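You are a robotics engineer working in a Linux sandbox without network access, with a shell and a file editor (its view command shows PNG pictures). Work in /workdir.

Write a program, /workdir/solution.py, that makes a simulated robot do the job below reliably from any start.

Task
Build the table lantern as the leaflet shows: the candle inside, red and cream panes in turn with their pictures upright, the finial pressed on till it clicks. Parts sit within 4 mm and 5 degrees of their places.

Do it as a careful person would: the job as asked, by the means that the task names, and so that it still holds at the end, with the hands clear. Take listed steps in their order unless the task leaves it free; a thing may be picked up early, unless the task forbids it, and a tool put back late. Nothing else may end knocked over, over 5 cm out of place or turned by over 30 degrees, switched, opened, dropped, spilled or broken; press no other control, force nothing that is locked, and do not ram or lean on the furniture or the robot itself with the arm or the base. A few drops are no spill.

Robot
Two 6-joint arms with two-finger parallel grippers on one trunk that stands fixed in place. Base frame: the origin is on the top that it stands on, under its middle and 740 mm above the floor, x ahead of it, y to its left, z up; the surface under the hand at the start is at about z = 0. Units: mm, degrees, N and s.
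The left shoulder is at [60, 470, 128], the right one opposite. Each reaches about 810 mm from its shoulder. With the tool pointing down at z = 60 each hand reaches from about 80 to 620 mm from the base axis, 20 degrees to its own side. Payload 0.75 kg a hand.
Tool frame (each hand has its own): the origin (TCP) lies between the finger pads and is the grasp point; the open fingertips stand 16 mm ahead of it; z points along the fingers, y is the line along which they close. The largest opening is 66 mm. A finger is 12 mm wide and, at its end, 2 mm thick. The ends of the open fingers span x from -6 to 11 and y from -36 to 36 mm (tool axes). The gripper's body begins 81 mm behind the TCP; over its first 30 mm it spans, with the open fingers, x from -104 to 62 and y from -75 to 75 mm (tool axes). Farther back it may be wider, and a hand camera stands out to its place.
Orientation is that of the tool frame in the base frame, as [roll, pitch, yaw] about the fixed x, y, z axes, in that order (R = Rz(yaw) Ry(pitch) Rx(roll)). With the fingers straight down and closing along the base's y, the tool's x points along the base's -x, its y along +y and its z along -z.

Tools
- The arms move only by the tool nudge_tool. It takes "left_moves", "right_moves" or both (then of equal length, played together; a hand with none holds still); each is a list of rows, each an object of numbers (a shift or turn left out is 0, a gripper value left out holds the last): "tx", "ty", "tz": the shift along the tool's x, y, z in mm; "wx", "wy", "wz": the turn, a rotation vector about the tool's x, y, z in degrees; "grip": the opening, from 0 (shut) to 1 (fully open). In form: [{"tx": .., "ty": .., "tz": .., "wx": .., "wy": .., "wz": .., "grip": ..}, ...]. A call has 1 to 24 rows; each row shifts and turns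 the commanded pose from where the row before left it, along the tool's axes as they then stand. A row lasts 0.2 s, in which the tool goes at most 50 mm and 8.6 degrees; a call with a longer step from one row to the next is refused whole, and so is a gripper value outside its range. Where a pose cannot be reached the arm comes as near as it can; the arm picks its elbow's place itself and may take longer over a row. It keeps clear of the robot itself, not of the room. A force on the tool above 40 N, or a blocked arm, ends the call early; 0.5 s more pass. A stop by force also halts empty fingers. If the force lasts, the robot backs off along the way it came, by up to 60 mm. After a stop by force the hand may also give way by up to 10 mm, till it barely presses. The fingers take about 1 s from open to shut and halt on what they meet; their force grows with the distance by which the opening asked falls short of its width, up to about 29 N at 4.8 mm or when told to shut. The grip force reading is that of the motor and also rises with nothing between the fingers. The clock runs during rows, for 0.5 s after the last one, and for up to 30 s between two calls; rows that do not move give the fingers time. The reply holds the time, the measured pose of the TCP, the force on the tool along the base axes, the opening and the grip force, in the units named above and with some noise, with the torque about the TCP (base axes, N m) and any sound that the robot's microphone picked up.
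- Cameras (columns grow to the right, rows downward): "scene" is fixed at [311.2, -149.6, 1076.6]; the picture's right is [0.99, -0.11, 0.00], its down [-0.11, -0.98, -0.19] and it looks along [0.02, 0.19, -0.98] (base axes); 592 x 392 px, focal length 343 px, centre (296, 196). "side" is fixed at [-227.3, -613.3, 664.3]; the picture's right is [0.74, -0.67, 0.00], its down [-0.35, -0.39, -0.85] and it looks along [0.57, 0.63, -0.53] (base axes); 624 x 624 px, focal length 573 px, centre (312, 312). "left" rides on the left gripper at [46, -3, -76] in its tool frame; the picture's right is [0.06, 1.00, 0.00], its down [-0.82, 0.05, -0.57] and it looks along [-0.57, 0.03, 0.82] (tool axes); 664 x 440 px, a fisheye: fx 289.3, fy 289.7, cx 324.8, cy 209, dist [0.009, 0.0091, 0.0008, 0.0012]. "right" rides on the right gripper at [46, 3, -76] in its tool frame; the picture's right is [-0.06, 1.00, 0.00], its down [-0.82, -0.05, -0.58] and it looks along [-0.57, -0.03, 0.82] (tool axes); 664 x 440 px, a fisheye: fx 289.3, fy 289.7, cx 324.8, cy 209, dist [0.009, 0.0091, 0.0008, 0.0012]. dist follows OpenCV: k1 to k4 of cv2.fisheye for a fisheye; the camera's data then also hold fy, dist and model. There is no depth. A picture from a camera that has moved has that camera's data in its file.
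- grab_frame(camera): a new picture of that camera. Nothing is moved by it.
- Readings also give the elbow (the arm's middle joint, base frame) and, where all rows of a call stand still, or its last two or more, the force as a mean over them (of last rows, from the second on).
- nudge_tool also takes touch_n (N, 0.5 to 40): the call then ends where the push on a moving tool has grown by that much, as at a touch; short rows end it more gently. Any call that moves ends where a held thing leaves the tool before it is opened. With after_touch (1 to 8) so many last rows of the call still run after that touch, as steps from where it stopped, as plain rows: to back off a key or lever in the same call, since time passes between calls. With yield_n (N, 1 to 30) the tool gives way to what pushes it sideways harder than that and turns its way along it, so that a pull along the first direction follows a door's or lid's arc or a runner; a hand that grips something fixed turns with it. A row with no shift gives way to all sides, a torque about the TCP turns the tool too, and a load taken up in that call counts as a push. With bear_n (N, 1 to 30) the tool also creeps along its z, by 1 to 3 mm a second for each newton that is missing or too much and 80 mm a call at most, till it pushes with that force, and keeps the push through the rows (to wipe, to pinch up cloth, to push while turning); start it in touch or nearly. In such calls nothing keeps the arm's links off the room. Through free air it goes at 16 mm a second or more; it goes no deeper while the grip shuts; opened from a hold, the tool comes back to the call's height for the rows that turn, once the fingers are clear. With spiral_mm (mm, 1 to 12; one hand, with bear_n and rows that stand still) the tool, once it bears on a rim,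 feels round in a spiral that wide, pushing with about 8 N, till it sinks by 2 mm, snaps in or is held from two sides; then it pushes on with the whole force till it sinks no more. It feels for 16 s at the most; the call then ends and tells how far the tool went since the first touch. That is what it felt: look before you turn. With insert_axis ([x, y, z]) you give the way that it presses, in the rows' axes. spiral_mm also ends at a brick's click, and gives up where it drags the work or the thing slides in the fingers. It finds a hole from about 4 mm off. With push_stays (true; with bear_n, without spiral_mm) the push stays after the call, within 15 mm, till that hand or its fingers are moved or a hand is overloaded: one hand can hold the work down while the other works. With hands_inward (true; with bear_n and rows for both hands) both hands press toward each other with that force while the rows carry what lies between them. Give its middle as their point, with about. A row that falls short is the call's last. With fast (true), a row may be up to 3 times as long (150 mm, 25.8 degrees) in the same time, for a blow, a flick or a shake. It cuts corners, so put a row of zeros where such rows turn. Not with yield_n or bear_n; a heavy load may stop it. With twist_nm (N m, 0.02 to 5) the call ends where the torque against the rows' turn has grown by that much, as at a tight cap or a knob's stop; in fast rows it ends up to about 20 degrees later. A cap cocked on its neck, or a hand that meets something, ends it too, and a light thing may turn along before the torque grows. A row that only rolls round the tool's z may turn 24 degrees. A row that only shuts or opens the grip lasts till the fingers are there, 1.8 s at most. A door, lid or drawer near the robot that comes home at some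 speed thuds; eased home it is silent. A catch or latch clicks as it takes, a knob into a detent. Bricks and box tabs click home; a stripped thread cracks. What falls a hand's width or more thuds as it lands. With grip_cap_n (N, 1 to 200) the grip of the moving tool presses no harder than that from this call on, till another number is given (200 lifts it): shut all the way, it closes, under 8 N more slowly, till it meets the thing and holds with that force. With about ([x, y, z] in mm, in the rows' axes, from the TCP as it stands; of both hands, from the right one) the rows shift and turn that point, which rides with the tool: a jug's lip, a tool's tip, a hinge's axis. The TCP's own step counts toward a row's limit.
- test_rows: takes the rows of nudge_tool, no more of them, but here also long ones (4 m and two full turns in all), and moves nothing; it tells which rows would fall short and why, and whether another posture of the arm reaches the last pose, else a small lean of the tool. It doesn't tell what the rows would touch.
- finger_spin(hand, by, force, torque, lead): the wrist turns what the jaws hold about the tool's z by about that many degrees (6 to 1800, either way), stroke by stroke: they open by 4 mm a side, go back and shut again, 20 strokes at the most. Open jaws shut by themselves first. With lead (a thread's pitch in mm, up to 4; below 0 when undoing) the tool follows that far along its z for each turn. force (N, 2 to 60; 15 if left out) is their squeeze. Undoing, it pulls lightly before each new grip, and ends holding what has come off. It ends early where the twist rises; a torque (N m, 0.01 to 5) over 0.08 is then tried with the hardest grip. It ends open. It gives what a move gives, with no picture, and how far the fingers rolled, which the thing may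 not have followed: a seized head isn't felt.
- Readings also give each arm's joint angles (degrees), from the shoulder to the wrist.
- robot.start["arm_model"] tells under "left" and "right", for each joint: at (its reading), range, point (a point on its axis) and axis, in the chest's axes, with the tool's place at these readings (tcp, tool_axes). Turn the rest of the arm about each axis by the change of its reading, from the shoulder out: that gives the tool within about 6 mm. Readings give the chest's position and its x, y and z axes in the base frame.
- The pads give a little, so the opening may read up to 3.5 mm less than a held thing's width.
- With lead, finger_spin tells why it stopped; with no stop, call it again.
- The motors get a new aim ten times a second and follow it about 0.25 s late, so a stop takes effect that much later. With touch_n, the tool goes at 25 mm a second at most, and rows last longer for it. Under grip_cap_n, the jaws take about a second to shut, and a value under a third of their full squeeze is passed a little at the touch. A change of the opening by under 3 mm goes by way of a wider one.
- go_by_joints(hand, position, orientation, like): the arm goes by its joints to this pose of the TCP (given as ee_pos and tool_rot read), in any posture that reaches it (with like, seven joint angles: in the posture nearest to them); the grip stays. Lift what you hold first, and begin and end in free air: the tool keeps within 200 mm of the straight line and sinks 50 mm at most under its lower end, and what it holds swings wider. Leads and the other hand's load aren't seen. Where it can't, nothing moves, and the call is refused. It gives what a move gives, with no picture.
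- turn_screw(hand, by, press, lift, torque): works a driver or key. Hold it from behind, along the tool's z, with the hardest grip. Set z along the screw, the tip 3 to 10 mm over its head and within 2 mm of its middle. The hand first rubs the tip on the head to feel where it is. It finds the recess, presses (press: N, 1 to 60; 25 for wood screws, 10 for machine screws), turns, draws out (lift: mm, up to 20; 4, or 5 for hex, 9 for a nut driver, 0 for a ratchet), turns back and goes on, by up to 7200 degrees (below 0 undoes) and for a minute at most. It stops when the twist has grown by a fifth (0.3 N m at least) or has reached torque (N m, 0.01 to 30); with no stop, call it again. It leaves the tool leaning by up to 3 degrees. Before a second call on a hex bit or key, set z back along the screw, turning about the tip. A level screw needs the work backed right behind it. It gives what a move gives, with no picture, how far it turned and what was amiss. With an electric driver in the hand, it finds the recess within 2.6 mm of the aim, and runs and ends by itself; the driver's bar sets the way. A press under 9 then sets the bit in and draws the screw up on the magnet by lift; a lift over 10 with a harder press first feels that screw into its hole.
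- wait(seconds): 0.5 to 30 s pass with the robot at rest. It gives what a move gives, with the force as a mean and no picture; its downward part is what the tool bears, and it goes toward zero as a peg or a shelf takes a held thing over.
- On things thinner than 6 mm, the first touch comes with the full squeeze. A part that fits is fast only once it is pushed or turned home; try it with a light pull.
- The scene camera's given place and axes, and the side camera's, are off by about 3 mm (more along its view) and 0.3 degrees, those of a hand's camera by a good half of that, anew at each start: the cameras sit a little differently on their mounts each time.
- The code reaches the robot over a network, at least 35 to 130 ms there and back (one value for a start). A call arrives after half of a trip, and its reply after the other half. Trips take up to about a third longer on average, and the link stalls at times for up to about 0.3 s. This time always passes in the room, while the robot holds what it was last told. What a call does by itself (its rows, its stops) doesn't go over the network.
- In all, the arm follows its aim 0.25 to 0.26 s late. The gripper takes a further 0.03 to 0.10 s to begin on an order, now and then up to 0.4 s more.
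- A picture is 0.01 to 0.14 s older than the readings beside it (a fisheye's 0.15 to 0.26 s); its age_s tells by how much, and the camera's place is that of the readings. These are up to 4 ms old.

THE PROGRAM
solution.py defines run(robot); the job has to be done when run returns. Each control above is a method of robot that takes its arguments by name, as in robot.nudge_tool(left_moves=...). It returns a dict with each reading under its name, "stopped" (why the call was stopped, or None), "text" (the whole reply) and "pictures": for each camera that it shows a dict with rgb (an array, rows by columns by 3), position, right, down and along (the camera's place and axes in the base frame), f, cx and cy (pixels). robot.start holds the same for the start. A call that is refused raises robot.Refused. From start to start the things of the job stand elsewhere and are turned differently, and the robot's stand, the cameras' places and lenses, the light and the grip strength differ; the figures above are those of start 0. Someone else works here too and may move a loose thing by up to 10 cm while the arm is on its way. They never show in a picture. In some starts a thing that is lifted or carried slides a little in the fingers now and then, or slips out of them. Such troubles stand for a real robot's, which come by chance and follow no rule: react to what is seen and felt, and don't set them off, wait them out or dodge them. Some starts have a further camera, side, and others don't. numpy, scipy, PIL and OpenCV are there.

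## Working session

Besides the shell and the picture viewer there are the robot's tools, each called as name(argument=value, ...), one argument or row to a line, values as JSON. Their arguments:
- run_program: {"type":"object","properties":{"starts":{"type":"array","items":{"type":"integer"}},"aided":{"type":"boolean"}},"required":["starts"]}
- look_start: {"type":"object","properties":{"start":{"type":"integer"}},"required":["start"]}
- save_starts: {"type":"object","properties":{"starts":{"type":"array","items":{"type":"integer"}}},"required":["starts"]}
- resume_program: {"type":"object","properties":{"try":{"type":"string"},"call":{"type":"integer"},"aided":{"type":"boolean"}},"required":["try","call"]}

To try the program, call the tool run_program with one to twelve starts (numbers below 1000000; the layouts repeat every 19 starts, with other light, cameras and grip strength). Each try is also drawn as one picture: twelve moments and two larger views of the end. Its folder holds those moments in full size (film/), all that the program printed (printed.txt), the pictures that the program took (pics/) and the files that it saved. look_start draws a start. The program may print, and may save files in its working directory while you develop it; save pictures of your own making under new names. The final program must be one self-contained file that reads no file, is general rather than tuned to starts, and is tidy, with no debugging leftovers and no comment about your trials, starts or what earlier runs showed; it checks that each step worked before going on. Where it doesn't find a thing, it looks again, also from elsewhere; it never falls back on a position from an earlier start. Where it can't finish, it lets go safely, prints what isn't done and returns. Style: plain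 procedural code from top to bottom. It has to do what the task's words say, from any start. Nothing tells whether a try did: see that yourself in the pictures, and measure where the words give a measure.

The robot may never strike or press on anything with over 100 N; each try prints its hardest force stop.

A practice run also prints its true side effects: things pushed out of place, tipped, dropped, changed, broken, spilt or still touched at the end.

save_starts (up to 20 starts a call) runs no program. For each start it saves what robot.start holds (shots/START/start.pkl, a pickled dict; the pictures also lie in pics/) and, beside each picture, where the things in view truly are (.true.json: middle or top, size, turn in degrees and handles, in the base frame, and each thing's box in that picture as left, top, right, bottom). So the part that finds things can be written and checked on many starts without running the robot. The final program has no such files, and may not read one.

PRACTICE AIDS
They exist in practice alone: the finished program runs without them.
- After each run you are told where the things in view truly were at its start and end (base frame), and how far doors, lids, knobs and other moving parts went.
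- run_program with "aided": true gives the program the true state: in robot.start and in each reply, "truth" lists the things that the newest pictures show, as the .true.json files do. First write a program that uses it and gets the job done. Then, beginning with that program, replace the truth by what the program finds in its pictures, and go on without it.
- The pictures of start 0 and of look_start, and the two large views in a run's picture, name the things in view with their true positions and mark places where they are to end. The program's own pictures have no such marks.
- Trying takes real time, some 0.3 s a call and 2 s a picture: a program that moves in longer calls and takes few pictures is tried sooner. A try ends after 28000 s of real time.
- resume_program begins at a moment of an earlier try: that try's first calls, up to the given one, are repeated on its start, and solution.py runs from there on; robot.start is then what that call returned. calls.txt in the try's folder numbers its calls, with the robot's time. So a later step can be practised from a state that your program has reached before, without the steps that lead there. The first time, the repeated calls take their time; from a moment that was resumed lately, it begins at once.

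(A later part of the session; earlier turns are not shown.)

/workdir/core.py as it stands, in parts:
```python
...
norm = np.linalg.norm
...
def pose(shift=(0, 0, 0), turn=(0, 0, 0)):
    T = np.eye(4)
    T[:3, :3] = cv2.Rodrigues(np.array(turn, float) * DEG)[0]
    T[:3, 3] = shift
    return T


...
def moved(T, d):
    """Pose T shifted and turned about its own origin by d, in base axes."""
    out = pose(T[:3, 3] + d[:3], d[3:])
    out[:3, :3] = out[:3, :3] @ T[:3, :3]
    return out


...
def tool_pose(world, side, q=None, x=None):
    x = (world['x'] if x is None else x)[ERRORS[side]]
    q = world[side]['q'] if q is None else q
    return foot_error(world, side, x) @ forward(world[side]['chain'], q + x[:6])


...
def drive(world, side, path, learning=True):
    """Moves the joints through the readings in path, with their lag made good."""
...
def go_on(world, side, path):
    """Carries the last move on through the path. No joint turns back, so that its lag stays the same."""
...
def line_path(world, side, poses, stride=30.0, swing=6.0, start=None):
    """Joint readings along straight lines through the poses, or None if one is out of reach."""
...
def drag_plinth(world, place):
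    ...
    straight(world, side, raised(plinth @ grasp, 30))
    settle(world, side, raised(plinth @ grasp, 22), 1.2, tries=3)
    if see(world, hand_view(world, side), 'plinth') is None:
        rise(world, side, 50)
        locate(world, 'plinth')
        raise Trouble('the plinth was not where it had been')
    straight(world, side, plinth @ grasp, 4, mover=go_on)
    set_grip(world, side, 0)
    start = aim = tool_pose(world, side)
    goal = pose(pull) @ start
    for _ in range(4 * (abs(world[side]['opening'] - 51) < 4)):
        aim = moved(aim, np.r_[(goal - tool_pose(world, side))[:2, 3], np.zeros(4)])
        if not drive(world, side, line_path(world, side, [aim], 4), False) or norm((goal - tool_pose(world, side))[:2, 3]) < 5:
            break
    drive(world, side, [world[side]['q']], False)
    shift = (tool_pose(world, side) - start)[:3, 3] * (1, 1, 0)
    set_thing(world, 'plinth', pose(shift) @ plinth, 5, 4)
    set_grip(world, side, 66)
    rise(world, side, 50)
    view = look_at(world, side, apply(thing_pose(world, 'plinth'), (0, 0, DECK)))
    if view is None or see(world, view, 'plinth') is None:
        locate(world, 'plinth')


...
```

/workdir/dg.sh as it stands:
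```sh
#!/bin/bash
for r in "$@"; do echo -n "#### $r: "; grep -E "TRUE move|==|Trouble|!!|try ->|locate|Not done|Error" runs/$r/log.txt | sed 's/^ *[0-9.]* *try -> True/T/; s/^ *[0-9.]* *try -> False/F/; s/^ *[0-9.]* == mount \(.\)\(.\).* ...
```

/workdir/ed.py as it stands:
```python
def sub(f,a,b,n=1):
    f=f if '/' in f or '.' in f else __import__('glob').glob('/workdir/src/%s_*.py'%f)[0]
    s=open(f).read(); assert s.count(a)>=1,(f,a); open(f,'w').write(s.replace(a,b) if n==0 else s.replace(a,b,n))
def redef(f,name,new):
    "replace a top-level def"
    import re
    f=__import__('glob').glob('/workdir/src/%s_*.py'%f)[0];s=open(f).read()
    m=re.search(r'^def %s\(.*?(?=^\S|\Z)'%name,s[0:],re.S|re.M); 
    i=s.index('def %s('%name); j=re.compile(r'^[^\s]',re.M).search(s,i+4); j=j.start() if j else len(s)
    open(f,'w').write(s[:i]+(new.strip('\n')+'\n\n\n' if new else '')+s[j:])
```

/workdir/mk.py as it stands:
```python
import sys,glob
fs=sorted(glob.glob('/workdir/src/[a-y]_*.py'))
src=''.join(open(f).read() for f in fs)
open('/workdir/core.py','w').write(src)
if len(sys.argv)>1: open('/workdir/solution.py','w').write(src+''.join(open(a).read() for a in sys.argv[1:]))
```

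```bash
cd /workdir; ./dg.sh $(cd runs; ls -d 019*) | cut -c1-900; grep -n -A32 "== mount candle" runs/019_start15/log.txt | head -60
```

```text
#### 019_start1: Lpl Lro Lfi Lca 75.8 TRUE move lantern plinth [329.0, -9.0, 13.0] -79.0 -> [388.0, -9.0, 13.0] -79.0 0 Lpl <the plinth was not where it had been.> 87.2 == set_aside finial 127.0 TRUE move brass finial [416.0, -212.0, 58.0] 91.0 -> [415.0, -211.0, 25.0] 92.0 0 161.5 TRUE move lantern plinth [388.0, -9.0, 13.0] -79.0 -> [225.0, 14.0, 13.0] -80.0 0 ca:FFFF <the candle does not go into its place.> ca:T re:T re:T re:T cr:T cr:T cr:T po:T po:FT po:T po:T po:T po:T ro:T fi:T snap 
#### 019_start11: Lpl Lro Lfi Lca ca:FT 130.1 TRUE move battery candle [173.0, 40.0, 51.0] -92.0 -> [173.0, 40.0, 48.0] -92.0 0 re:T re:T re:T cr:T cr:T cr:T po:T po:T po:T po:T po:FT po:T ro:T 866.0 TRUE move lantern roof [173.0, 41.0, 165.0] -28.0 -> [172.0, 41.0, 162.0] -28.0 0 fi:T snap 
#### 019_start13: Lpl Lro Lfi Lca 96.3 TRUE move lantern plinth [197.0, -17.0, 13.0] 106.0 -> [204.0, 8.0, 13.0] 106.0 0 ca:T re:T re:T re:T cr:T cr:T cr:T po:T po:T po:T po:T po:T po:T ro:T fi:T snap 
#### 019_start14: Lpl Lro Lfi Lca ca:FFT re:T re:FFFT re:T cr:T cr:T cr:FT po:T po:T po:T po:T po:T po:T ro:T fi:T snap 
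#### 019_start15: Lpl Lro Lfi Lca ca:82.9 TRUE move battery candle [185.0, -327.0, 43.0] 40.0 -> [217.0, -233.0, 24.0] -21.0 90 <the candle is not where it was.> ca:Lca <the candle cannot be found.> ca:Lca <the candle cannot be found.> ca:Lca <the candle cannot be found.> ca:Lca <the candle cannot be found.> ca:Lca <the candle cannot be found.> ca:Lca <the candle cannot be found.> Not done:the candle cannot be found 
#### 019_start16: Lpl Lro Lfi Lca 116.9 TRUE move lantern plinth [338.0, 37.0, 13.0] -85.0 -> [276.0, 41.0, 13.0] -88.0 0 116.9 TRUE move battery candle [177.0, 47.0, 38.0] 89.0 -> [159.0, 49.0, 38.0] 93.0 0 ca:T re:FT re:T re:T cr:T cr:T cr:T po:T po:T po:T po:T po:T po:T ro:T 834.6 TRUE move lantern roof [275.0, 42.0, 167.0] 32.0 -> [276.0, 41.0, 162.0] 32.0 0 fi:874.0 TRUE move lantern roof [276.0, 41.0, 162.0] 32.0 -> [274.0, 41.0, 162.0] 32.0 0 T snap 883.1 TRUE move brass finial [274.0, 40.0, 208.0] 41.0 -> [275.0, 41.0, 204.0] 41.0 0 
#### 019_start17: Lpl Lro Lfi Lca ca:T re:T re:FFT re:T cr:T cr:T cr:T po:T po:FT po:T po:T po:T po:T ro:897.6 !! stopped in row 1 (right hand):the held thing left the tool; the commanded pose is now the measured one | None [[0.5, 0.8, 1.3], [2.2, 2.2, 2.5]] [22.3, 0.0] <the roof slipped out of the fingers.> ro:Lro 900.1 TRUE move lantern roof [323.0, -280.0, 41.0] -90.0 -> [325.0, -277.0, 41.0] -92.0 0 T fi:T snap 1003.6 TRUE move brass finial [185.0, 12.0, 205.0] 158.0 -> [186.0, 13.0, 204.0] 157.0 0 
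#### 019_start18: Lpl Lro Lfi Lca 99.9 TRUE move lantern plinth [255.0, -26.0, 13.0] 79.0 -> [241.0, 18.0, 13.0] 74.0 0 ca:T re:T re:T re:T cr:T cr:T cr:FT po:T po:T po:T po:T po:T po:T ro:T fi:T snap 
#### 019_start4: Lpl Lro Lfi Lca 102.5 TRUE move lantern plinth [367.0, 33.0, 13.0] -64.0 -> [275.0, 41.0, 13.0] -60.0 0 ca:T re:T re:T re:T cr:FT cr:FFT cr:FFT po:FT po:T po:T po:T po:T po:T ro:T fi:T snap 994.5 TRUE move brass finial [277.0, 40.0, 206.0] 74.0 -> [276.0, 41.0, 204.0] 74.0 0 
#### 019_start5: Lpl Lro Lfi Lca 64.5 TRUE move battery candle [-4.0, -183.0, 38.0] 149.0 -> [70.0, -182.0, 38.0] 151.0 0 107.5 TRUE move lantern plinth [292.0, -24.0, 13.0] -98.0 -> [238.0, 23.0, 13.0] -95.0 0 ca:T re:FT re:T re:T cr:T cr:FFT cr:T po:T po:T po:T po:T po:T po:T ro:T fi:T snap 
#### 019_start6: Lpl Lro Lfi Lca 101.1 TRUE move lantern plinth [229.0, -12.0, 13.0] -20.0 -> [227.0, 15.0, 13.0] -22.0 0 ca:T re:T re:FT re:T cr:T cr:T cr:T po:T po:T po:T po:T po:T po:T ro:T fi:T snap 
#### 019_start8: Lpl Lro Lfi Lca 110.2 TRUE move lantern plinth [260.0, -19.0, 13.0] 1.0 -> [224.0, 19.0, 13.0] 4.0 0 ca:T re:T re:FT re:T cr:T cr:FT cr:T po:T po:T po:T po:T po:T po:T ro:T 928.1 TRUE move lantern roof [225.0, 19.0, 167.0] -116.0 -> [225.0, 19.0, 162.0] -116.0 0 fi:T snap 
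48:  74.3 == mount candle
49-  74.3  plan candle {'cost': 0.81, 'side': 'right', 'grasp': 10, 'first': 300.0, 'second': 90.0}
50-  77.0   grip right 62 62.1
51-  81.7   travel right [ 189. -328.  121.] [-0.82 -0.2  -0.34] [ 57. -25. 136.  -9.  75. 117.]
52-  82.9 TRUE move battery candle [185.0, -327.0, 43.0] 40.0 -> [217.0, -233.0, 24.0] -21.0 90
53-     fit 12 candle 0.08 121 [ 1.27  3.78 -0.37 -0.01  0.03  0.02]
54-Trouble: the candle is not where it was.
55:  82.9 == mount candle
56-  82.9 locate candle
57-  87.9   travel right [ 270. -470.  268.] [-2.63  0.88  2.23] [ -0. -35. 114.   1.  92.  -3.]
58-  87.9 confirm candle [ 202.5 -247.5]
59-  91.2   travel right [ 186. -274.  141.] [ 2.72 -1.36  0.69] [ 57. -32. 137.   0.  61.  -3.]
60-     fit 14 roof 0.71 303 [ 1.04  0.14 -0.08 -0.06  0.63 -0.43]
61-     fit 14 candle 0.27 115 [ 1.02  0.32  4.18 -0.34  0.24 -0.  ]
62-  92.3 confirm candle [ 212.5 -225. ]
63-  94.5   travel right [ 196. -251.  141.] [ 0.59 -1.34 -1.4 ] [ 58. -26. 134.   0.  59.  -3.]
64-     fit 15 roof 0.65 364 [ 1.07 -0.95 -1.95 -0.29 -0.02 -0.38]
65-     fit 15 candle 0.27 118 [ 3.08  3.26 -1.42  0.34 -0.02 -0.02]
66-  98.7   travel right [ 100. -197.  251.] [-4.16  0.73 -0.59] [ 83. -25. 111.   0.  80.  -3.]
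67- 103.7   travel right [ 270. -470.  268.] [-0.52  1.61  1.39] [  0. -35. 113.   1.  92.  -4.]
68- 107.2   travel left [100. 197. 251.] [ 0.73  1.58 -2.35] [ 83. -25. 112.  -4.  79.   4.]
69- 108.3 confirm candle [ 205. -205.]
70- 112.2   travel left [270. 470. 268.] [-1.17  0.03 -0.66] [  1. -34. 114.  -3.  91.   3.]
71- 115.1   travel right [ 190. -232.  141.] [-0.44 -1.41 -0.04] [ 62. -24. 132.  -0.  59.  -2.]
72-     fit 18 roof 0.68 399 [ 0.61 -1.27 -0.69 -0.23 -0.07 -0.3 ]
73-     fit 18 candle 0.28 119 [ -3.65 -11.03   5.5   -0.77   0.07  -0.02]
74- 116.2 confirm candle [ 142.5 -440. ]
75- 119.6   travel right [ 142. -440.  145.] [0.78 2.08 0.15] [ 21. -56. 146.   1.  90.  -3.]
76- 124.6   travel right [  60. -357.  251.] [-1.54 -1.77 -1.2 ] [ 94. -57. 127.  -1.  97.  -0.]
77- 125.8 confirm candle [ 202.5 -257.5]
78- 128.2   travel right [ 185. -283.  141.] [ 0.21 -1.21  0.64] [ 56. -34. 138.   1.  62.  -3.]
79-     fit 21 roof 0.71 266 [-0.29  0.53  0.74 -0.17  0.39 -0.01]
80-     fit 21 candle 0.30 115 [ 2.79  2.32  4.65 -0.24  0.03 -0.01]
81- 132.5   travel right [ 227. -178.  251.] [ 1.54  0.38 -1.14] [ 60. -14. 102.   0.  79.  -3.]
82- 135.7   travel right [ 339. -113.  251.] [ 2.16 -1.51 -0.18] [52.  9. 76.  1. 82. -4.]
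83- 140.4   travel right [ 270. -470.  268.] [0.38 3.75 0.1 ] [  1. -35. 114.   1.  92.  -3.]
84- 143.1   travel left [264. 147. 251.] [-2.24 -0.5   1.72] [59. -5. 93. -4. 79.  4.]
85- 147.5   travel left [270. 470. 268.] [ 0.97 -2.19  2.36] [  2. -34. 113.  -3.  92.   4.]
86- 149.8   travel right [ 169. -374.  251.] [ 0.03 -0.12  1.02] [ 43. -51. 125.   0.  92.  -2.]
87- 153.4   travel right [ 343. -295.  251.] [-1.07 -1.1  -0.12] [ 32. -15. 103.   1.  78.  -4.]
--
89: 154.5 == mount candle
90- 154.5 locate candle
91- 156.9   travel right [ 270. -470.  268.] [ 0.75  0.49 -0.34] [  0. -35. 114.   1.  92.  -3.]
92- 156.9 confirm candle [ 202.5 -247.5]
93- 160.1   travel right [ 186. -274.  141.] [ 2.31 -0.06 -1.04] [ 58. -31. 137.  -0.  61.  -3.]
94-     fit 28 roof 0.71 292 [-0.66  0.26  0.41 -0.03  0.66 -0.13]
95-     fit 28 candle 0.30 115 [ 4.84  5.94 -1.77  0.14  0.05 -0.02]
96- 161.3 confirm candle [ 212.5 -225. ]
97- 163.5   travel right [ 196. -251.  141.] [ 1.47  0.63 -0.87] [ 58. -26. 133.   0.  59.  -3.]
98-     fit 29 roof 0.66 369 [ 0.61 -0.69 -1.29 -0.15 -0.12 -0.26]
99-     fit 29 candle 0.29 118 [ 3.3   3.69 -0.95  0.39 -0.04 -0.01]
100- 167.7   travel right [ 100. -197.  251.] [-1.48 -0.4   0.72] [ 82. -25. 111.   0.  81.  -3.]
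101- 172.7   travel right [ 270. -470.  268.] [1.02 4.7  1.22] [  1. -35. 113.   2.  92.  -3.]
102- 176.2   travel left [100. 197. 251.] [ 0.89  1.25 -0.46] [ 83. -25. 112.  -4.  80.   3.]
103- 177.3 confirm candle [ 205. -205.]
104- 181.1   travel left [270. 470. 268.] [-0.07 -1.26 -0.84] [  1. -34. 114.  -3.  92.   4.]
105- 184.1   travel right [ 190. -232.  141.] [ 0.85 -1.66 -0.09] [ 61. -24. 132.   0.  59.  -3.]
106-     fit 32 roof 0.73 404 [ 0.35 -1.02 -0.59 -0.19 -0.13 -0.23]
107-     fit 32 candle 0.27 119 [ -2.58 -10.76   4.73  -0.84   0.04  -0.03]
```

```bash
cd /workdir; sed -n 28,54p runs/019_start15/log.txt | cut -c1-420; cat runs/019_start15/calls.txt | sed -n 40,60p | cut -c1-200; python3 lg.py 019_start15 2 1 11 12
```

```text
     fit 6 plinth 1.00 343 [ 1.34  0.17 -0.09  0.24 -0.13  0.14]
  49.9   travel left [285.  66. 171.] [-3.05  1.6   0.49] [ 56.  16.  81.  11.  79. -65.]
     fit 7 plinth 1.00 361 [-2.28  1.57 -0.83  0.84 -0.22 -0.03]
  56.6   travel left [230.  39. 161.] [-0.03 -1.64  1.75] [ 75.  17.  82. -18.  76.  70.]
     fit 8 plinth 1.00 387 [ 1.53 -0.49  0.48 -0.41 -0.03 -0.03]
  60.9   travel left [298. 308. 250.] [-0.24 -1.86 -1.01] [ 36. -13. 101.  -3.  94.  33.]
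     fit 9 rack 0.97 119 [ 2.07  0.39 -0.04  0.06 -0.12  0.57]
  62.0 locate finial
  62.0 confirm finial [  95. -105.]
  64.9   travel left [270. 470. 268.] [ 1.11 -1.98  1.27] [  1. -34. 114.  -3.  91.   3.]
  68.6   travel right [  92. -136.  141.] [ 2.78 -2.64 -3.28] [ 84. -11. 121.   0.  57.  -3.]
     fit 10 finial 0.80 184 [-0.29  1.6   0.91 -0.02 -0.43  0.08]
  69.7 locate candle
  69.7 confirm candle [ 185.  -327.5]
  73.1   travel right [ 185. -328.  145.] [3.13 2.25 1.26] [ 49. -30. 134.   1.  77.  -3.]
     fit 11 roof 0.70 362 [ 1.88  1.53 -1.19  0.09 -0.14  0.92]
     fit 11 candle 0.99 114 [-3.52 -0.4  -1.88  0.08 -0.16 -0.  ]
  74.3 survey [  -0.96   -0.17   -0.12    3.59   -1.02   -3.      0.42   -1.24   -1.67   -0.      0.06    0.06    0.01    0.49    0.13   -0.09   -0.03    0.09    0.16   -0.05    0.09   -0.88   -1.26    3.15
    1.83    0.46    2.04   -0.24    0.19    0.12   -0.29   -0.49   -0.43    0.09    0.26    0.01  266.41   33.01  -19.75  299.2   308.1     0.52  330.7  -276.63   27.32] [('red pane 2', array([300.02, 218.11,   5.  ])), ('red pane 1', array([299.2, 308.1,   5. ])), ('red pane 3', array([298.38, 398.1 ,   5.  ])), ('cream pane 1', array([390.01, 218.92,   5.  ])), ('cream pane 2', array([389.2 , 308.92,   5.  ])), ('c
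  74.3  plan finial {'cost': 0.34, 'side': 'left', 'grasp': 10, 'first': 225.0, 'second': 300.0}
  74.3 == mount candle
  74.3  plan candle {'cost': 0.81, 'side': 'right', 'grasp': 10, 'first': 300.0, 'second': 90.0}
  77.0   grip right 62 62.1
  81.7   travel right [ 189. -328.  121.] [-0.82 -0.2  -0.34] [ 57. -25. 136.  -9.  75. 117.]
  82.9 TRUE move battery candle [185.0, -327.0, 43.0] 40.0 -> [217.0, -233.0, 24.0] -21.0 90
     fit 12 candle 0.08 121 [ 1.27  3.78 -0.37 -0.01  0.03  0.02]
Trouble: the candle is not where it was.
40 74.4 s grab_frame
41 77.0 s nudge_tool
42 81.7 s nudge_tool
43 82.9 s wait
44 83.0 s grab_frame
45 87.9 s nudge_tool
46 88.1 s grab_frame
47 91.2 s nudge_tool
48 92.3 s wait
49 92.5 s grab_frame
50 94.5 s nudge_tool
51 95.7 s wait
52 95.8 s grab_frame
53 98.7 s nudge_tool
54 99.8 s wait
55 100.0 s grab_frame
56 103.7 s nudge_tool
57 107.2 s nudge_tool
58 108.3 s wait
59 108.5 s grab_frame
60 112.2 s nudge_tool
```

View /workdir/v/a.png

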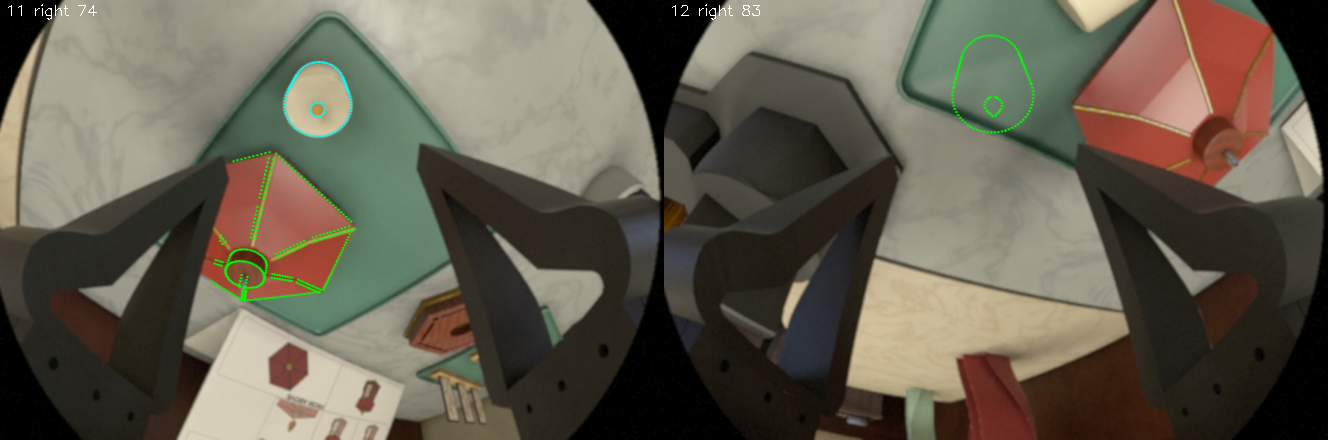

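```bash
cd /workdir; grep -n -A32 "== mount roof" runs/019_start17/log.txt | head -44 | cut -c1-200; echo; grep -n -A16 "drag_plinth" runs/019_start16/log.txt | cut -c1-200; echo; grep -n -A62 "== mount candle" runs/019_start1/log.txt | head -70 | cut -c1-200
```

```text
540: 866.9 == mount roof
541- 866.9  plan roof {'cost': 0.02, 'side': 'right', 'grasp': 10, 'first': 60.0, 'second': 60.0}
542- 870.6   travel left [270. 470. 268.] [ 0.96 -2.39  5.82] [  1. -35. 113.  -1.  90.   4.]
543- 875.0   travel right [183.  12. 220.] [ 1.14 -0.06 -0.53] [77. 21. 63. -4. 84. 11.]
544-     fit 120 plinth 0.91 53 [ 0.28 -0.64 -0.49 -0.13 -0.02  0.05]
545- 877.6   travel right [183.  12. 206.] [ 2.88 -0.61 -2.84] [77. 22. 65. -3. 82. 11.]
546-     fit 121 plinth 0.98 53 [ 0.26 -0.19 -0.58 -0.08 -0.01  0.  ]
547- 880.7   grip right 60 60.0
548- 883.6   travel right [ 317. -282.  137.] [ 3.37 -1.23 -1.16] [ 37. -10. 120.  -2.  59.   7.]
549-     fit 122 roof 0.87 411 [ 0.32 -0.04  0.01 -0.11 -0.04  0.01]
550-     fit 123 roof 0.84 359 [ 0.05 -0.15 -0.43 -0.07  0.06  0.03]
551- 893.5   settle [-0.25  0.   -0.68] [ 0.31 -0.3   0.08]
552- 895.1   grip right 0 33.1
553- 897.6 !! stopped in row 1 (right hand): the held thing left the tool; the commanded pose is now the measured one | None [[0.5, 0.8, 1.3], [2.2, 2.2, 2.5]] [22.3, 0.0]
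554-Trouble: the roof slipped out of the fingers.
555: 897.6 == mount roof
556- 897.6 locate roof
557- 900.1   travel right [ 270. -470.  268.] [-1.09  1.17  1.73] [  0. -35. 114.   0.  89.  -1.]
558- 900.1 TRUE move lantern roof [323.0, -280.0, 41.0] -90.0 -> [325.0, -277.0, 41.0] -92.0 0
559- 900.1 confirm roof [ 322.5 -280. ]
560- 902.7   travel right [ 291. -303.  175.] [-5.98  2.37 -4.39] [ 38. -23. 125.  -1.  62.   1.]
561-     fit 125 roof 0.92 396 [-3.03  1.32 -0.33  0.06 -0.   -1.85]
562-     fit 125 roof 0.90 396 [-3.04  1.34 -0.32 -0.02 -0.05 13.08]
563-     fit 125 roof 0.92 397 [ -3.01   1.32  -0.33   0.08   0.02 -16.83]
564-     fit 125 roof 0.28 379 [-3.29  1.06  0.   -0.17  0.08  2.44]
565-     fit 125 roof 0.29 381 [-3.4   1.19  0.17  0.03  0.15  6.41]
566- 903.9  plan roof {'cost': 0.01, 'side': 'right', 'grasp': 10, 'first': 0.0, 'second': 60.0}
567- 907.8   travel right [183.  12. 220.] [-1.89  2.77 -3.32] [77. 23. 61. -3. 86. 11.]
568-     fit 126 plinth 0.89 53 [ 0.3  -0.12 -0.45 -0.07 -0.03  0.1 ]
569- 910.3   travel right [183.  12. 206.] [ 0.79  4.02 -3.9 ] [77. 23. 64. -3. 83. 11.]
570-     fit 127 plinth 0.91 54 [-0.16 -0.3  -0.4  -0.07  0.05 -0.09]
571- 913.9   grip right 60 59.6
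572- 916.8   travel right [ 322. -278.  171.] [-1.37 -0.35  3.43] [ 38. -13. 115.  -2.  65.   6.]
573-     fit 128 roof 0.84 402 [ 0.04 -0.3   0.14 -0.09 -0.09 -0.02]
574-     fit 129 roof 0.89 358 [-0.45  0.68 -0.43 -0.19  0.1  -0.06]
575- 925.3   settle [ 0.52 -0.1  -0.74] [ 0.2  -0.22 -0.39]
576- 927.0   grip right 0 32.9
577-     fit 130 roof 0.79 276 [ 0.26 -0.1   0.09 -0.07 -0.14  0.07]
578- 938.9   travel right [183.  12. 218.] [ -1.05   1.27 -12.01] [77. 23. 63. -3. 84. 11.]
579-     fit 131 roof 0.77 275 [ 0.02 -0.03 -0.06 -0.02  0.01  0.04]
580-     fit 131 roof 0.77 276 [ 0.09  0.24  0.02  0.13 -0.04  0.1 ]
581- 944.5   settle [ 0.84 -0.09  0.22] [ 0.13  0.12 -0.15]
582-     fit 132 roof 0.74 275 [ 0.01 -0.01  0.01  0.01  0.    0.01]
583-     fit 132 roof 0.75 275 [ 0.1   0.22  0.04  0.15 -0.03  0.12]

49:  75.3 drag_plinth [295.  40.]
50-  77.6   grip right 66 66.0
51-  81.0   travel left [270. 470. 268.] [-2.33 -0.44  0.16] [ -2. -35. 114.   3.  89.   1.]
52-  85.5   travel right [291.  36. 100.] [-7.49  3.44 -0.47] [ 66.  46.  43.   0.  94. -31.]
53-     fit 12 plinth 1.00 283 [ 0.52 -0.45  0.12 -0.01 -0.1   0.06]
54-  92.4   settle [-0.44  0.15 -0.93] [-0.18  0.11 -0.06]
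55-     fit 13 plinth 1.00 316 [ 0.52  0.32  0.2   0.   -0.05  0.02]
56-  95.6   go_on [-0.31  1.42  7.05  0.51 -0.4  -0.01] [0.5, 0.1, 3.2]
57-  97.0   grip right 0 52.1
58- 111.4   grip right 66 65.7
59- 115.8   travel right [260.  11. 171.] [-1.62 -0.89 -2.65] [67. 22. 72.  1. 74. -2.]
60- 116.9 TRUE move lantern plinth [338.0, 37.0, 13.0] -85.0 -> [276.0, 41.0, 13.0] -88.0 0
61- 116.9 TRUE move battery candle [177.0, 47.0, 38.0] 89.0 -> [159.0, 49.0, 38.0] 93.0 0
62-     fit 14 plinth 1.00 352 [ 0.69 -3.33  0.12 -0.06 -0.03 -2.56]
63- 116.9  plan finial {'cost': 2.67, 'side': 'right', 'grasp': 20, 'first': 165.0, 'second': 90.0}
64- 116.9 == mount candle
65- 116.9  plan candle {'cost': 0.03, 'side': 'left', 'grasp': 10, 'first': 0.0, 'second': 330.0}

92: 161.5 == mount candle
93- 161.5  plan candle {'cost': 0.58, 'side': 'right', 'grasp': 10, 'first': 165.0, 'second': 105.0}
94- 163.5   grip right 62 61.9
95- 167.8   travel right [ 145. -265.  114.] [-0.07  0.24  3.85] [  59.  -22.  134.    9.   71. -108.]
96-     fit 23 candle 0.87 119 [-1.11 -1.73  3.99 -0.11 -0.14  0.01]
97-     fit 24 candle 0.83 117 [ 0.22  0.19  1.3   0.08  0.28 -0.  ]
98- 177.4   settle [ 0.3  -0.65  0.84] [ 0.11 -0.05 -0.12]
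99- 179.6   grip right 0 36.4
100-     fit 25 candle 0.85 94 [-0.05 -0.25  0.2   0.45  0.66  0.01]
101- 188.2   travel right [226.  19.  93.] [-3.48 -1.18 -5.01] [ 70.  28.  77.   2.  68. -14.]
102-     fit 26 candle 0.93 94 [-0.03 -0.   -0.02  0.2  -0.09  0.  ]
103-     fit 26 candle 0.93 94 [-0.28  0.01  0.22  1.   -0.43  0.  ]
104-     fit 26 plinth 0.99 175 [-0.18 -0.24  0.53 -0.04 -0.14 -0.02]
105- 193.5   settle [-0.19 -0.19 -3.06] [-0.34 -0.01  0.  ]
106-     fit 27 candle 0.92 93 [-0.01  0.01 -0.1  -0.24  0.23 -0.  ]
107-     fit 27 candle 0.90 91 [-0.3   0.03  0.01  0.54 -0.1  -0.  ]
108-     fit 27 plinth 0.98 170 [-0.02 -0.11 -0.1   0.   -0.13  0.08]
109- 200.8   settle [ 0.13 -0.2  -1.21] [-0.05 -0.05 -0.13]
110- 200.8   try from [-0.18 -0.19 20.79 -0.06  0.05 -0.13] in hand [-0.    0.29  0.09 -0.12 -0.7   0.  ]
111- 202.4   go_on [-0.46  0.84  7.05  0.64 -0.15  0.14] [0.5, 2.9, 2.3]
112- 203.4   try -> False
113-     fit 28 candle 0.93 94 [-0.09 -0.02  0.   -0.03  0.01 -0.  ]
114-     fit 28 candle 0.92 93 [-0.37  0.    0.07  0.59 -0.15  0.  ]
115-     fit 28 plinth 0.98 172 [ 0.1   0.13  0.09  0.   -0.13  0.03]
116- 209.3   settle [ 0.26 -0.23  0.76] [0.13 0.03 0.19]
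117- 209.3   try from [-0.2  -0.32 22.76  0.04 -0.13  0.19] in hand [-0.03  0.37  0.09 -0.11 -0.67  0.  ]
118- 211.1   go_on [ 0.43  1.05  6.49  0.71 -0.15  0.15] [1.3, 1.1, 2.9]
119- 212.1   try -> False
120-     fit 29 candle 0.90 93 [-0.01  0.01 -0.05 -0.02  0.04 -0.  ]
121-     fit 29 candle 0.95 92 [-0.41  0.02 -0.12  0.27  0.06 -0.  ]
122-     fit 29 plinth 0.97 173 [-0.05  0.11  0.17  0.01 -0.08 -0.06]
123- 216.6   settle [0.37 0.35 0.11] [ 0.1   0.04 -0.13]
124- 216.6   try from [ 0.39 -0.37 22.11  0.05 -0.1  -0.13] in hand [-0.02  0.39  0.04 -0.07 -0.64  0.  ]
125- 218.2   go_on [-0.35  0.56  6.34  0.49 -0.12  0.13] [-0.5, 0.4, 2.6]
126- 219.2   try -> False
127- 222.1   settle [ 0.04 -0.35  1.33] [ 0.14  0.33 -0.18]
128-     fit 30 candle 0.94 93 [-0.    0.   -0.03 -0.05  0.01  0.  ]
129-     fit 30 candle 0.93 91 [-0.39  0.02 -0.04  0.45 -0.05 -0.  ]
130-     fit 30 plinth 0.98 172 [-0.13 -0.1   0.02 -0.   -0.04  0.04]
131- 228.2   settle [-0.34 -0.39 -0.29] [0.09 0.2  0.02]
132- 228.2   try from [-0.41  0.29 21.71  0.2  -0.07  0.02] in hand [-0.02  0.39  0.01 -0.06 -0.59  0.  ]
133- 229.8   go_on [ 0.47  0.44  5.02  0.46 -0.06  0.26] [0.9, -1.0, 9.8]
134- 231.0   try -> False
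135-Trouble: the candle does not go into its place.
136: 232.2 == mount candle
137- 234.1   travel right [226.  19.  94.] [-0.11  0.1  -2.57] [ 70.  28.  77.   2.  68. -14.]
138-     fit 31 candle 0.95 92 [-0.03 -0.07 -0.02 -0.27  0.12 -0.  ]
139-     fit 31 candle 0.91 92 [-0.42 -0.06 -0.05  0.19  0.07 -0.  ]
140-     fit 31 plinth 0.99 179 [ 0.25 -0.08  0.03 -0.01 -0.1  -0.05]
141- 237.9   settle [-0.02 -0.17  1.71] [-0.01  0.07  0.15]
142-     fit 32 candle 0.92 92 [-0.01  0.09 -0.1   0.06  0.03  0.  ]
143-     fit 32 candle 0.92 92 [-0.42  0.03 -0.11  0.34  0.05 -0.  ]
144-     fit 32 plinth 0.99 174 [ 0.35  0.1   0.12 -0.01 -0.12 -0.01]
145- 242.4   settle [0.19 0.54 0.3 ] [ 0.02  0.03 -0.1 ]
146- 242.4   try from [ 0.56 -0.19 22.3   0.03 -0.02 -0.1 ] in hand [-0.    0.43 -0.1   0.07 -0.37  0.  ]
147- 244.0   go_on [ 0.32 -0.28 -0.13  0.11 -0.1   0.25] [1.1, 1.7, 4.2]
148- 245.2   go_on [ 0.17 -0.28  0.02  0.02 -0.    0.24] [1.5, 1.3, 3.0]
149-     fit 33 candle 0.93 58 [-0.01 -0.25  0.01 -0.35  0.02 -0.  ]
150-     fit 33 candle 0.88 58 [-0.47 -0.29 -0.11 -0.13  0.14 -0.  ]
151-     fit 33 plinth 0.94 188 [-0.04 -0.16 -0.02  0.02 -0.03  0.06]
152- 246.3   try -> True
153- 248.3   grip right 50 50.4
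154-     fit 34 plinth 0.99 285 [ 0.04  0.06 -0.01 -0.02 -0.07 -0.  ]
155-     fit 34 candle 0.94 82 [-0.54 -0.52 -0.17 -0.29  0.13  0.02]
156-candle sits off by [-0.56  0.49 -0.17  0.11  0.3   0.02]
157-   TRUE battery candle off [-0.94 -0.34] foot 10.0 tilt 0 yaw -21.0
158- 251.0 == mount red pane 3
159- 251.0  plan red pane 3 {'cost': 0.39, 'side': 'left', 'grasp': 20, 'first': 0.0, 'second': 0.0}
160- 252.9   grip left 62 61.9
161- 257.6   travel right [ 270. -470.  268.] [-3.36  3.55  6.05] [ -0. -36. 115.  -0.  91.   2.]
```

```bash
cd /workdir; for r in runs/018* runs/019*; do grep -A14 "drag_plinth" $r/log.txt | grep -E "drag_plinth|go_on|grip .* 0 |grip .* 66 6|TRUE move lantern plinth" | cut -c1-110 | sed 's/TRUE move lantern//' | tr '\n' '|' | sed 's/  */ /g'; echo; done | grep drag
```

```text
 67.3 drag_plinth [260. 15.]| 69.8 grip left 66 66.0| 85.3 go_on [ 0.41 0.46 0.66 0.05 -0.03 0.2 ] [0.8, -1.3, 3.6]| 86.7 grip left 0 52.8| 103.3 grip left 66 66.0| 108.2 plinth [362.0, -28.0, 13.0] -86.0 -> [257.0, 23.0, 13.0] -80.0 0|
 68.3 drag_plinth [280. 15.]| 70.6 grip left 66 66.0| 85.3 go_on [ 0.83 0.55 1.37 0.17 -0.16 0.14] [0.9, -2.2, 2.8]| 86.8 grip left 0 53.5| 106.1 grip left 66 66.0| 110.8 plinth [385.0, 3.0, 13.0] 87.0 -> [256.0, 13.0, 13.0] 89.0 0|
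 67.0 drag_plinth [295. 35.]| 69.5 grip left 66 66.0| 85.5 go_on [ 0.37 -0.49 2.62 -0.22 -0.28 0.1 ] [1.2, -1.0, 3.0]| 87.1 grip left 0 52.0| 99.9 grip left 66 66.0| 104.8 plinth [356.0, 37.0, 13.0] -92.0 -> [295.0, 39.0, 13.0] -89.0 0|
 100.3 drag_plinth [295. 35.]| 101.6 grip left 66 65.9| 119.0 go_on [ 1.02 -0.7 1.93 0.21 -0.04 -0.23] [1.1, -1.6, 2.8]| 120.5 grip left 0 52.2| 133.8 grip left 66 65.9| 139.2 plinth [356.0, 37.0, 13.0] 84.0 -> [284.0, 32.0, 13.0] 87.0 0|
 69.0 drag_plinth [250. 10.]| 71.2 grip left 66 66.1| 80.9 go_on [-0.38 -2.13 1.33 0.25 0.17 -0.01] [1.0, -1.9, 3.1]| 82.4 grip left 0 52.2| 94.8 grip left 66 66.1| 99.4 plinth [289.0, -9.0, 13.0] -88.0 -> [240.0, 13.0, 13.0] -85.0 0|
 71.8 drag_plinth [250. 10.]| 74.0 grip right 66 66.0| 84.6 go_on [ 1.91 0.11 -0.33 -0.13 -0.12 -0.3 ] [-0.5, 2.0, 3.7]| 86.0 grip right 0 52.0| 95.5 grip right 66 66.0| 101.7 plinth [252.0, -3.0, 13.0] 174.0 -> [254.0, 15.0, 13.0] 172.0 0|
 66.2 drag_plinth [250. 10.]| 68.5 grip left 66 66.0| 87.3 go_on [ 1.14 0.54 -2.08 0.15 -0.21 0.18] [-1.8, 1.8, 2.1]| 88.7 grip left 0 53.0| 95.6 grip left 66 66.0| 102.0 plinth [272.0, -28.0, 13.0] -81.0 -> [254.0, 13.0, 13.0] -80.0 0|
 65.1 drag_plinth [235. 20.]| 67.5 grip right 66 66.0| 75.8 plinth [329.0, -9.0, 13.0] -79.0 -> [388.0, -9.0, 13.0] -79.0 0| 120.9 drag_plinth [235. 20.]| 123.4 grip right 66 66.0| 133.5 go_on [ 1.57 -0.58 1.1 -0.06 -0.13 -0.17] [1.1, 1.1, 3.5]| 134.9 grip right 0 53.3| 156.7 grip right 66 66.0| 161.5 plinth [388.0, -9.0, 13.0] -79.0 -> [225.0, 14.0, 13.0] -80.0 0|
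 67.8 drag_plinth [195. 5.]| 70.2 grip right 66 66.0| 82.6 go_on [ 1.93 0.86 -0.02 0.02 -0.22 -0.03] [0.0, 1.8, 3.8]| 84.0 grip right 0 53.0| 89.5 grip right 66 66.0| 96.3 plinth [197.0, -17.0, 13.0] 106.0 -> [204.0, 8.0, 13.0] 106.0 0|
 75.3 drag_plinth [295. 40.]| 77.6 grip right 66 66.0| 95.6 go_on [-0.31 1.42 7.05 0.51 -0.4 -0.01] [0.5, 0.1, 3.2]| 97.0 grip right 0 52.1| 111.4 grip right 66 65.7| 116.9 plinth [338.0, 37.0, 13.0] -85.0 -> [276.0, 41.0, 13.0] -88.0 0|
 65.0 drag_plinth [235. 20.]| 67.2 grip right 66 65.9| 79.4 go_on [-0.19 -0.23 0.61 -0.01 -0.14 -0.01] [0.2, 1.9, 3.3]| 81.2 grip right 0 52.8| 94.3 grip right 66 65.9| 99.9 plinth [255.0, -26.0, 13.0] 79.0 -> [241.0, 18.0, 13.0] 74.0 0|
 69.4 drag_plinth [280. 40.]| 71.6 grip left 66 66.1| 81.3 go_on [-1.05 -0.52 -0.5 0.14 -0.15 -0.35] [-0.5, -1.1, 2.8]| 82.9 grip left 0 53.2| 97.8 grip left 66 65.7| 102.5 plinth [367.0, 33.0, 13.0] -64.0 -> [275.0, 41.0, 13.0] -60.0 0|
 71.3 drag_plinth [235. 20.]| 73.6 grip left 66 66.0| 89.2 go_on [ 2.03 1.35 1.01 0.47 -0.32 0.14] [0.3, -0.4, 2.5]| 90.8 grip left 0 52.8| 102.7 grip left 66 66.0| 107.5 plinth [292.0, -24.0, 13.0] -98.0 -> [238.0, 23.0, 13.0] -95.0 0|
 68.0 drag_plinth [225. 15.]| 70.3 grip right 66 66.1| 82.0 go_on [-1.31 1.4 1.17 0.1 0.08 0.41] [-0.2, 1.1, 3.3]| 83.7 grip right 0 52.1| 96.0 grip right 66 66.1| 101.1 plinth [229.0, -12.0, 13.0] -20.0 -> [227.0, 15.0, 13.0] -22.0 0|
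 68.7 drag_plinth [225. 15.]| 71.1 grip left 66 65.9| 90.6 go_on [ 3.27 -0.47 3.49 -0.36 -0.22 -0.06] [0.1, -0.6, 2.6]| 92.1 grip left 0 53.4| 104.7 grip left 66 65.9| 110.2 plinth [260.0, -19.0, 13.0] 1.0 -> [224.0, 19.0, 13.0] 4.0 0|
```

```bash
cd /workdir; cat > e3.py <<'EOF'
from ed import *
sub('k', """    start = aim = tool_pose(world, side)
    goal = pose(pull) @ start
    for _ in range(4 * (abs(world[side]['opening'] - 51) < 4)):
        aim = moved(aim, np.r_[(goal - tool_pose(world, side))[:2, 3], np.zeros(4)])
        if not drive(world, side, line_path(world, side, [aim], 4), False) or norm((goal - tool_pose(world, side))[:2, 3]) < 5:
            break
    drive(world, side, [world[side]['q']], False)
""", """    start = tool_pose(world, side)
    for share in (0.5, 0.8, 1.0) if abs(world[side]['opening'] - 51) < 4 else ():
        path = line_path(world, side, [pose(share * pull) @ start], 4)
        if path is None or not (drive(world, side, path, False) if share == 0.5 else go_on(world, side, path)):
            break
    drive(world, side, [world[side]['q']], False)
""")
EOF
python3 e3.py; python3 mk.py exp/log.py
```

```text
(no output)
```

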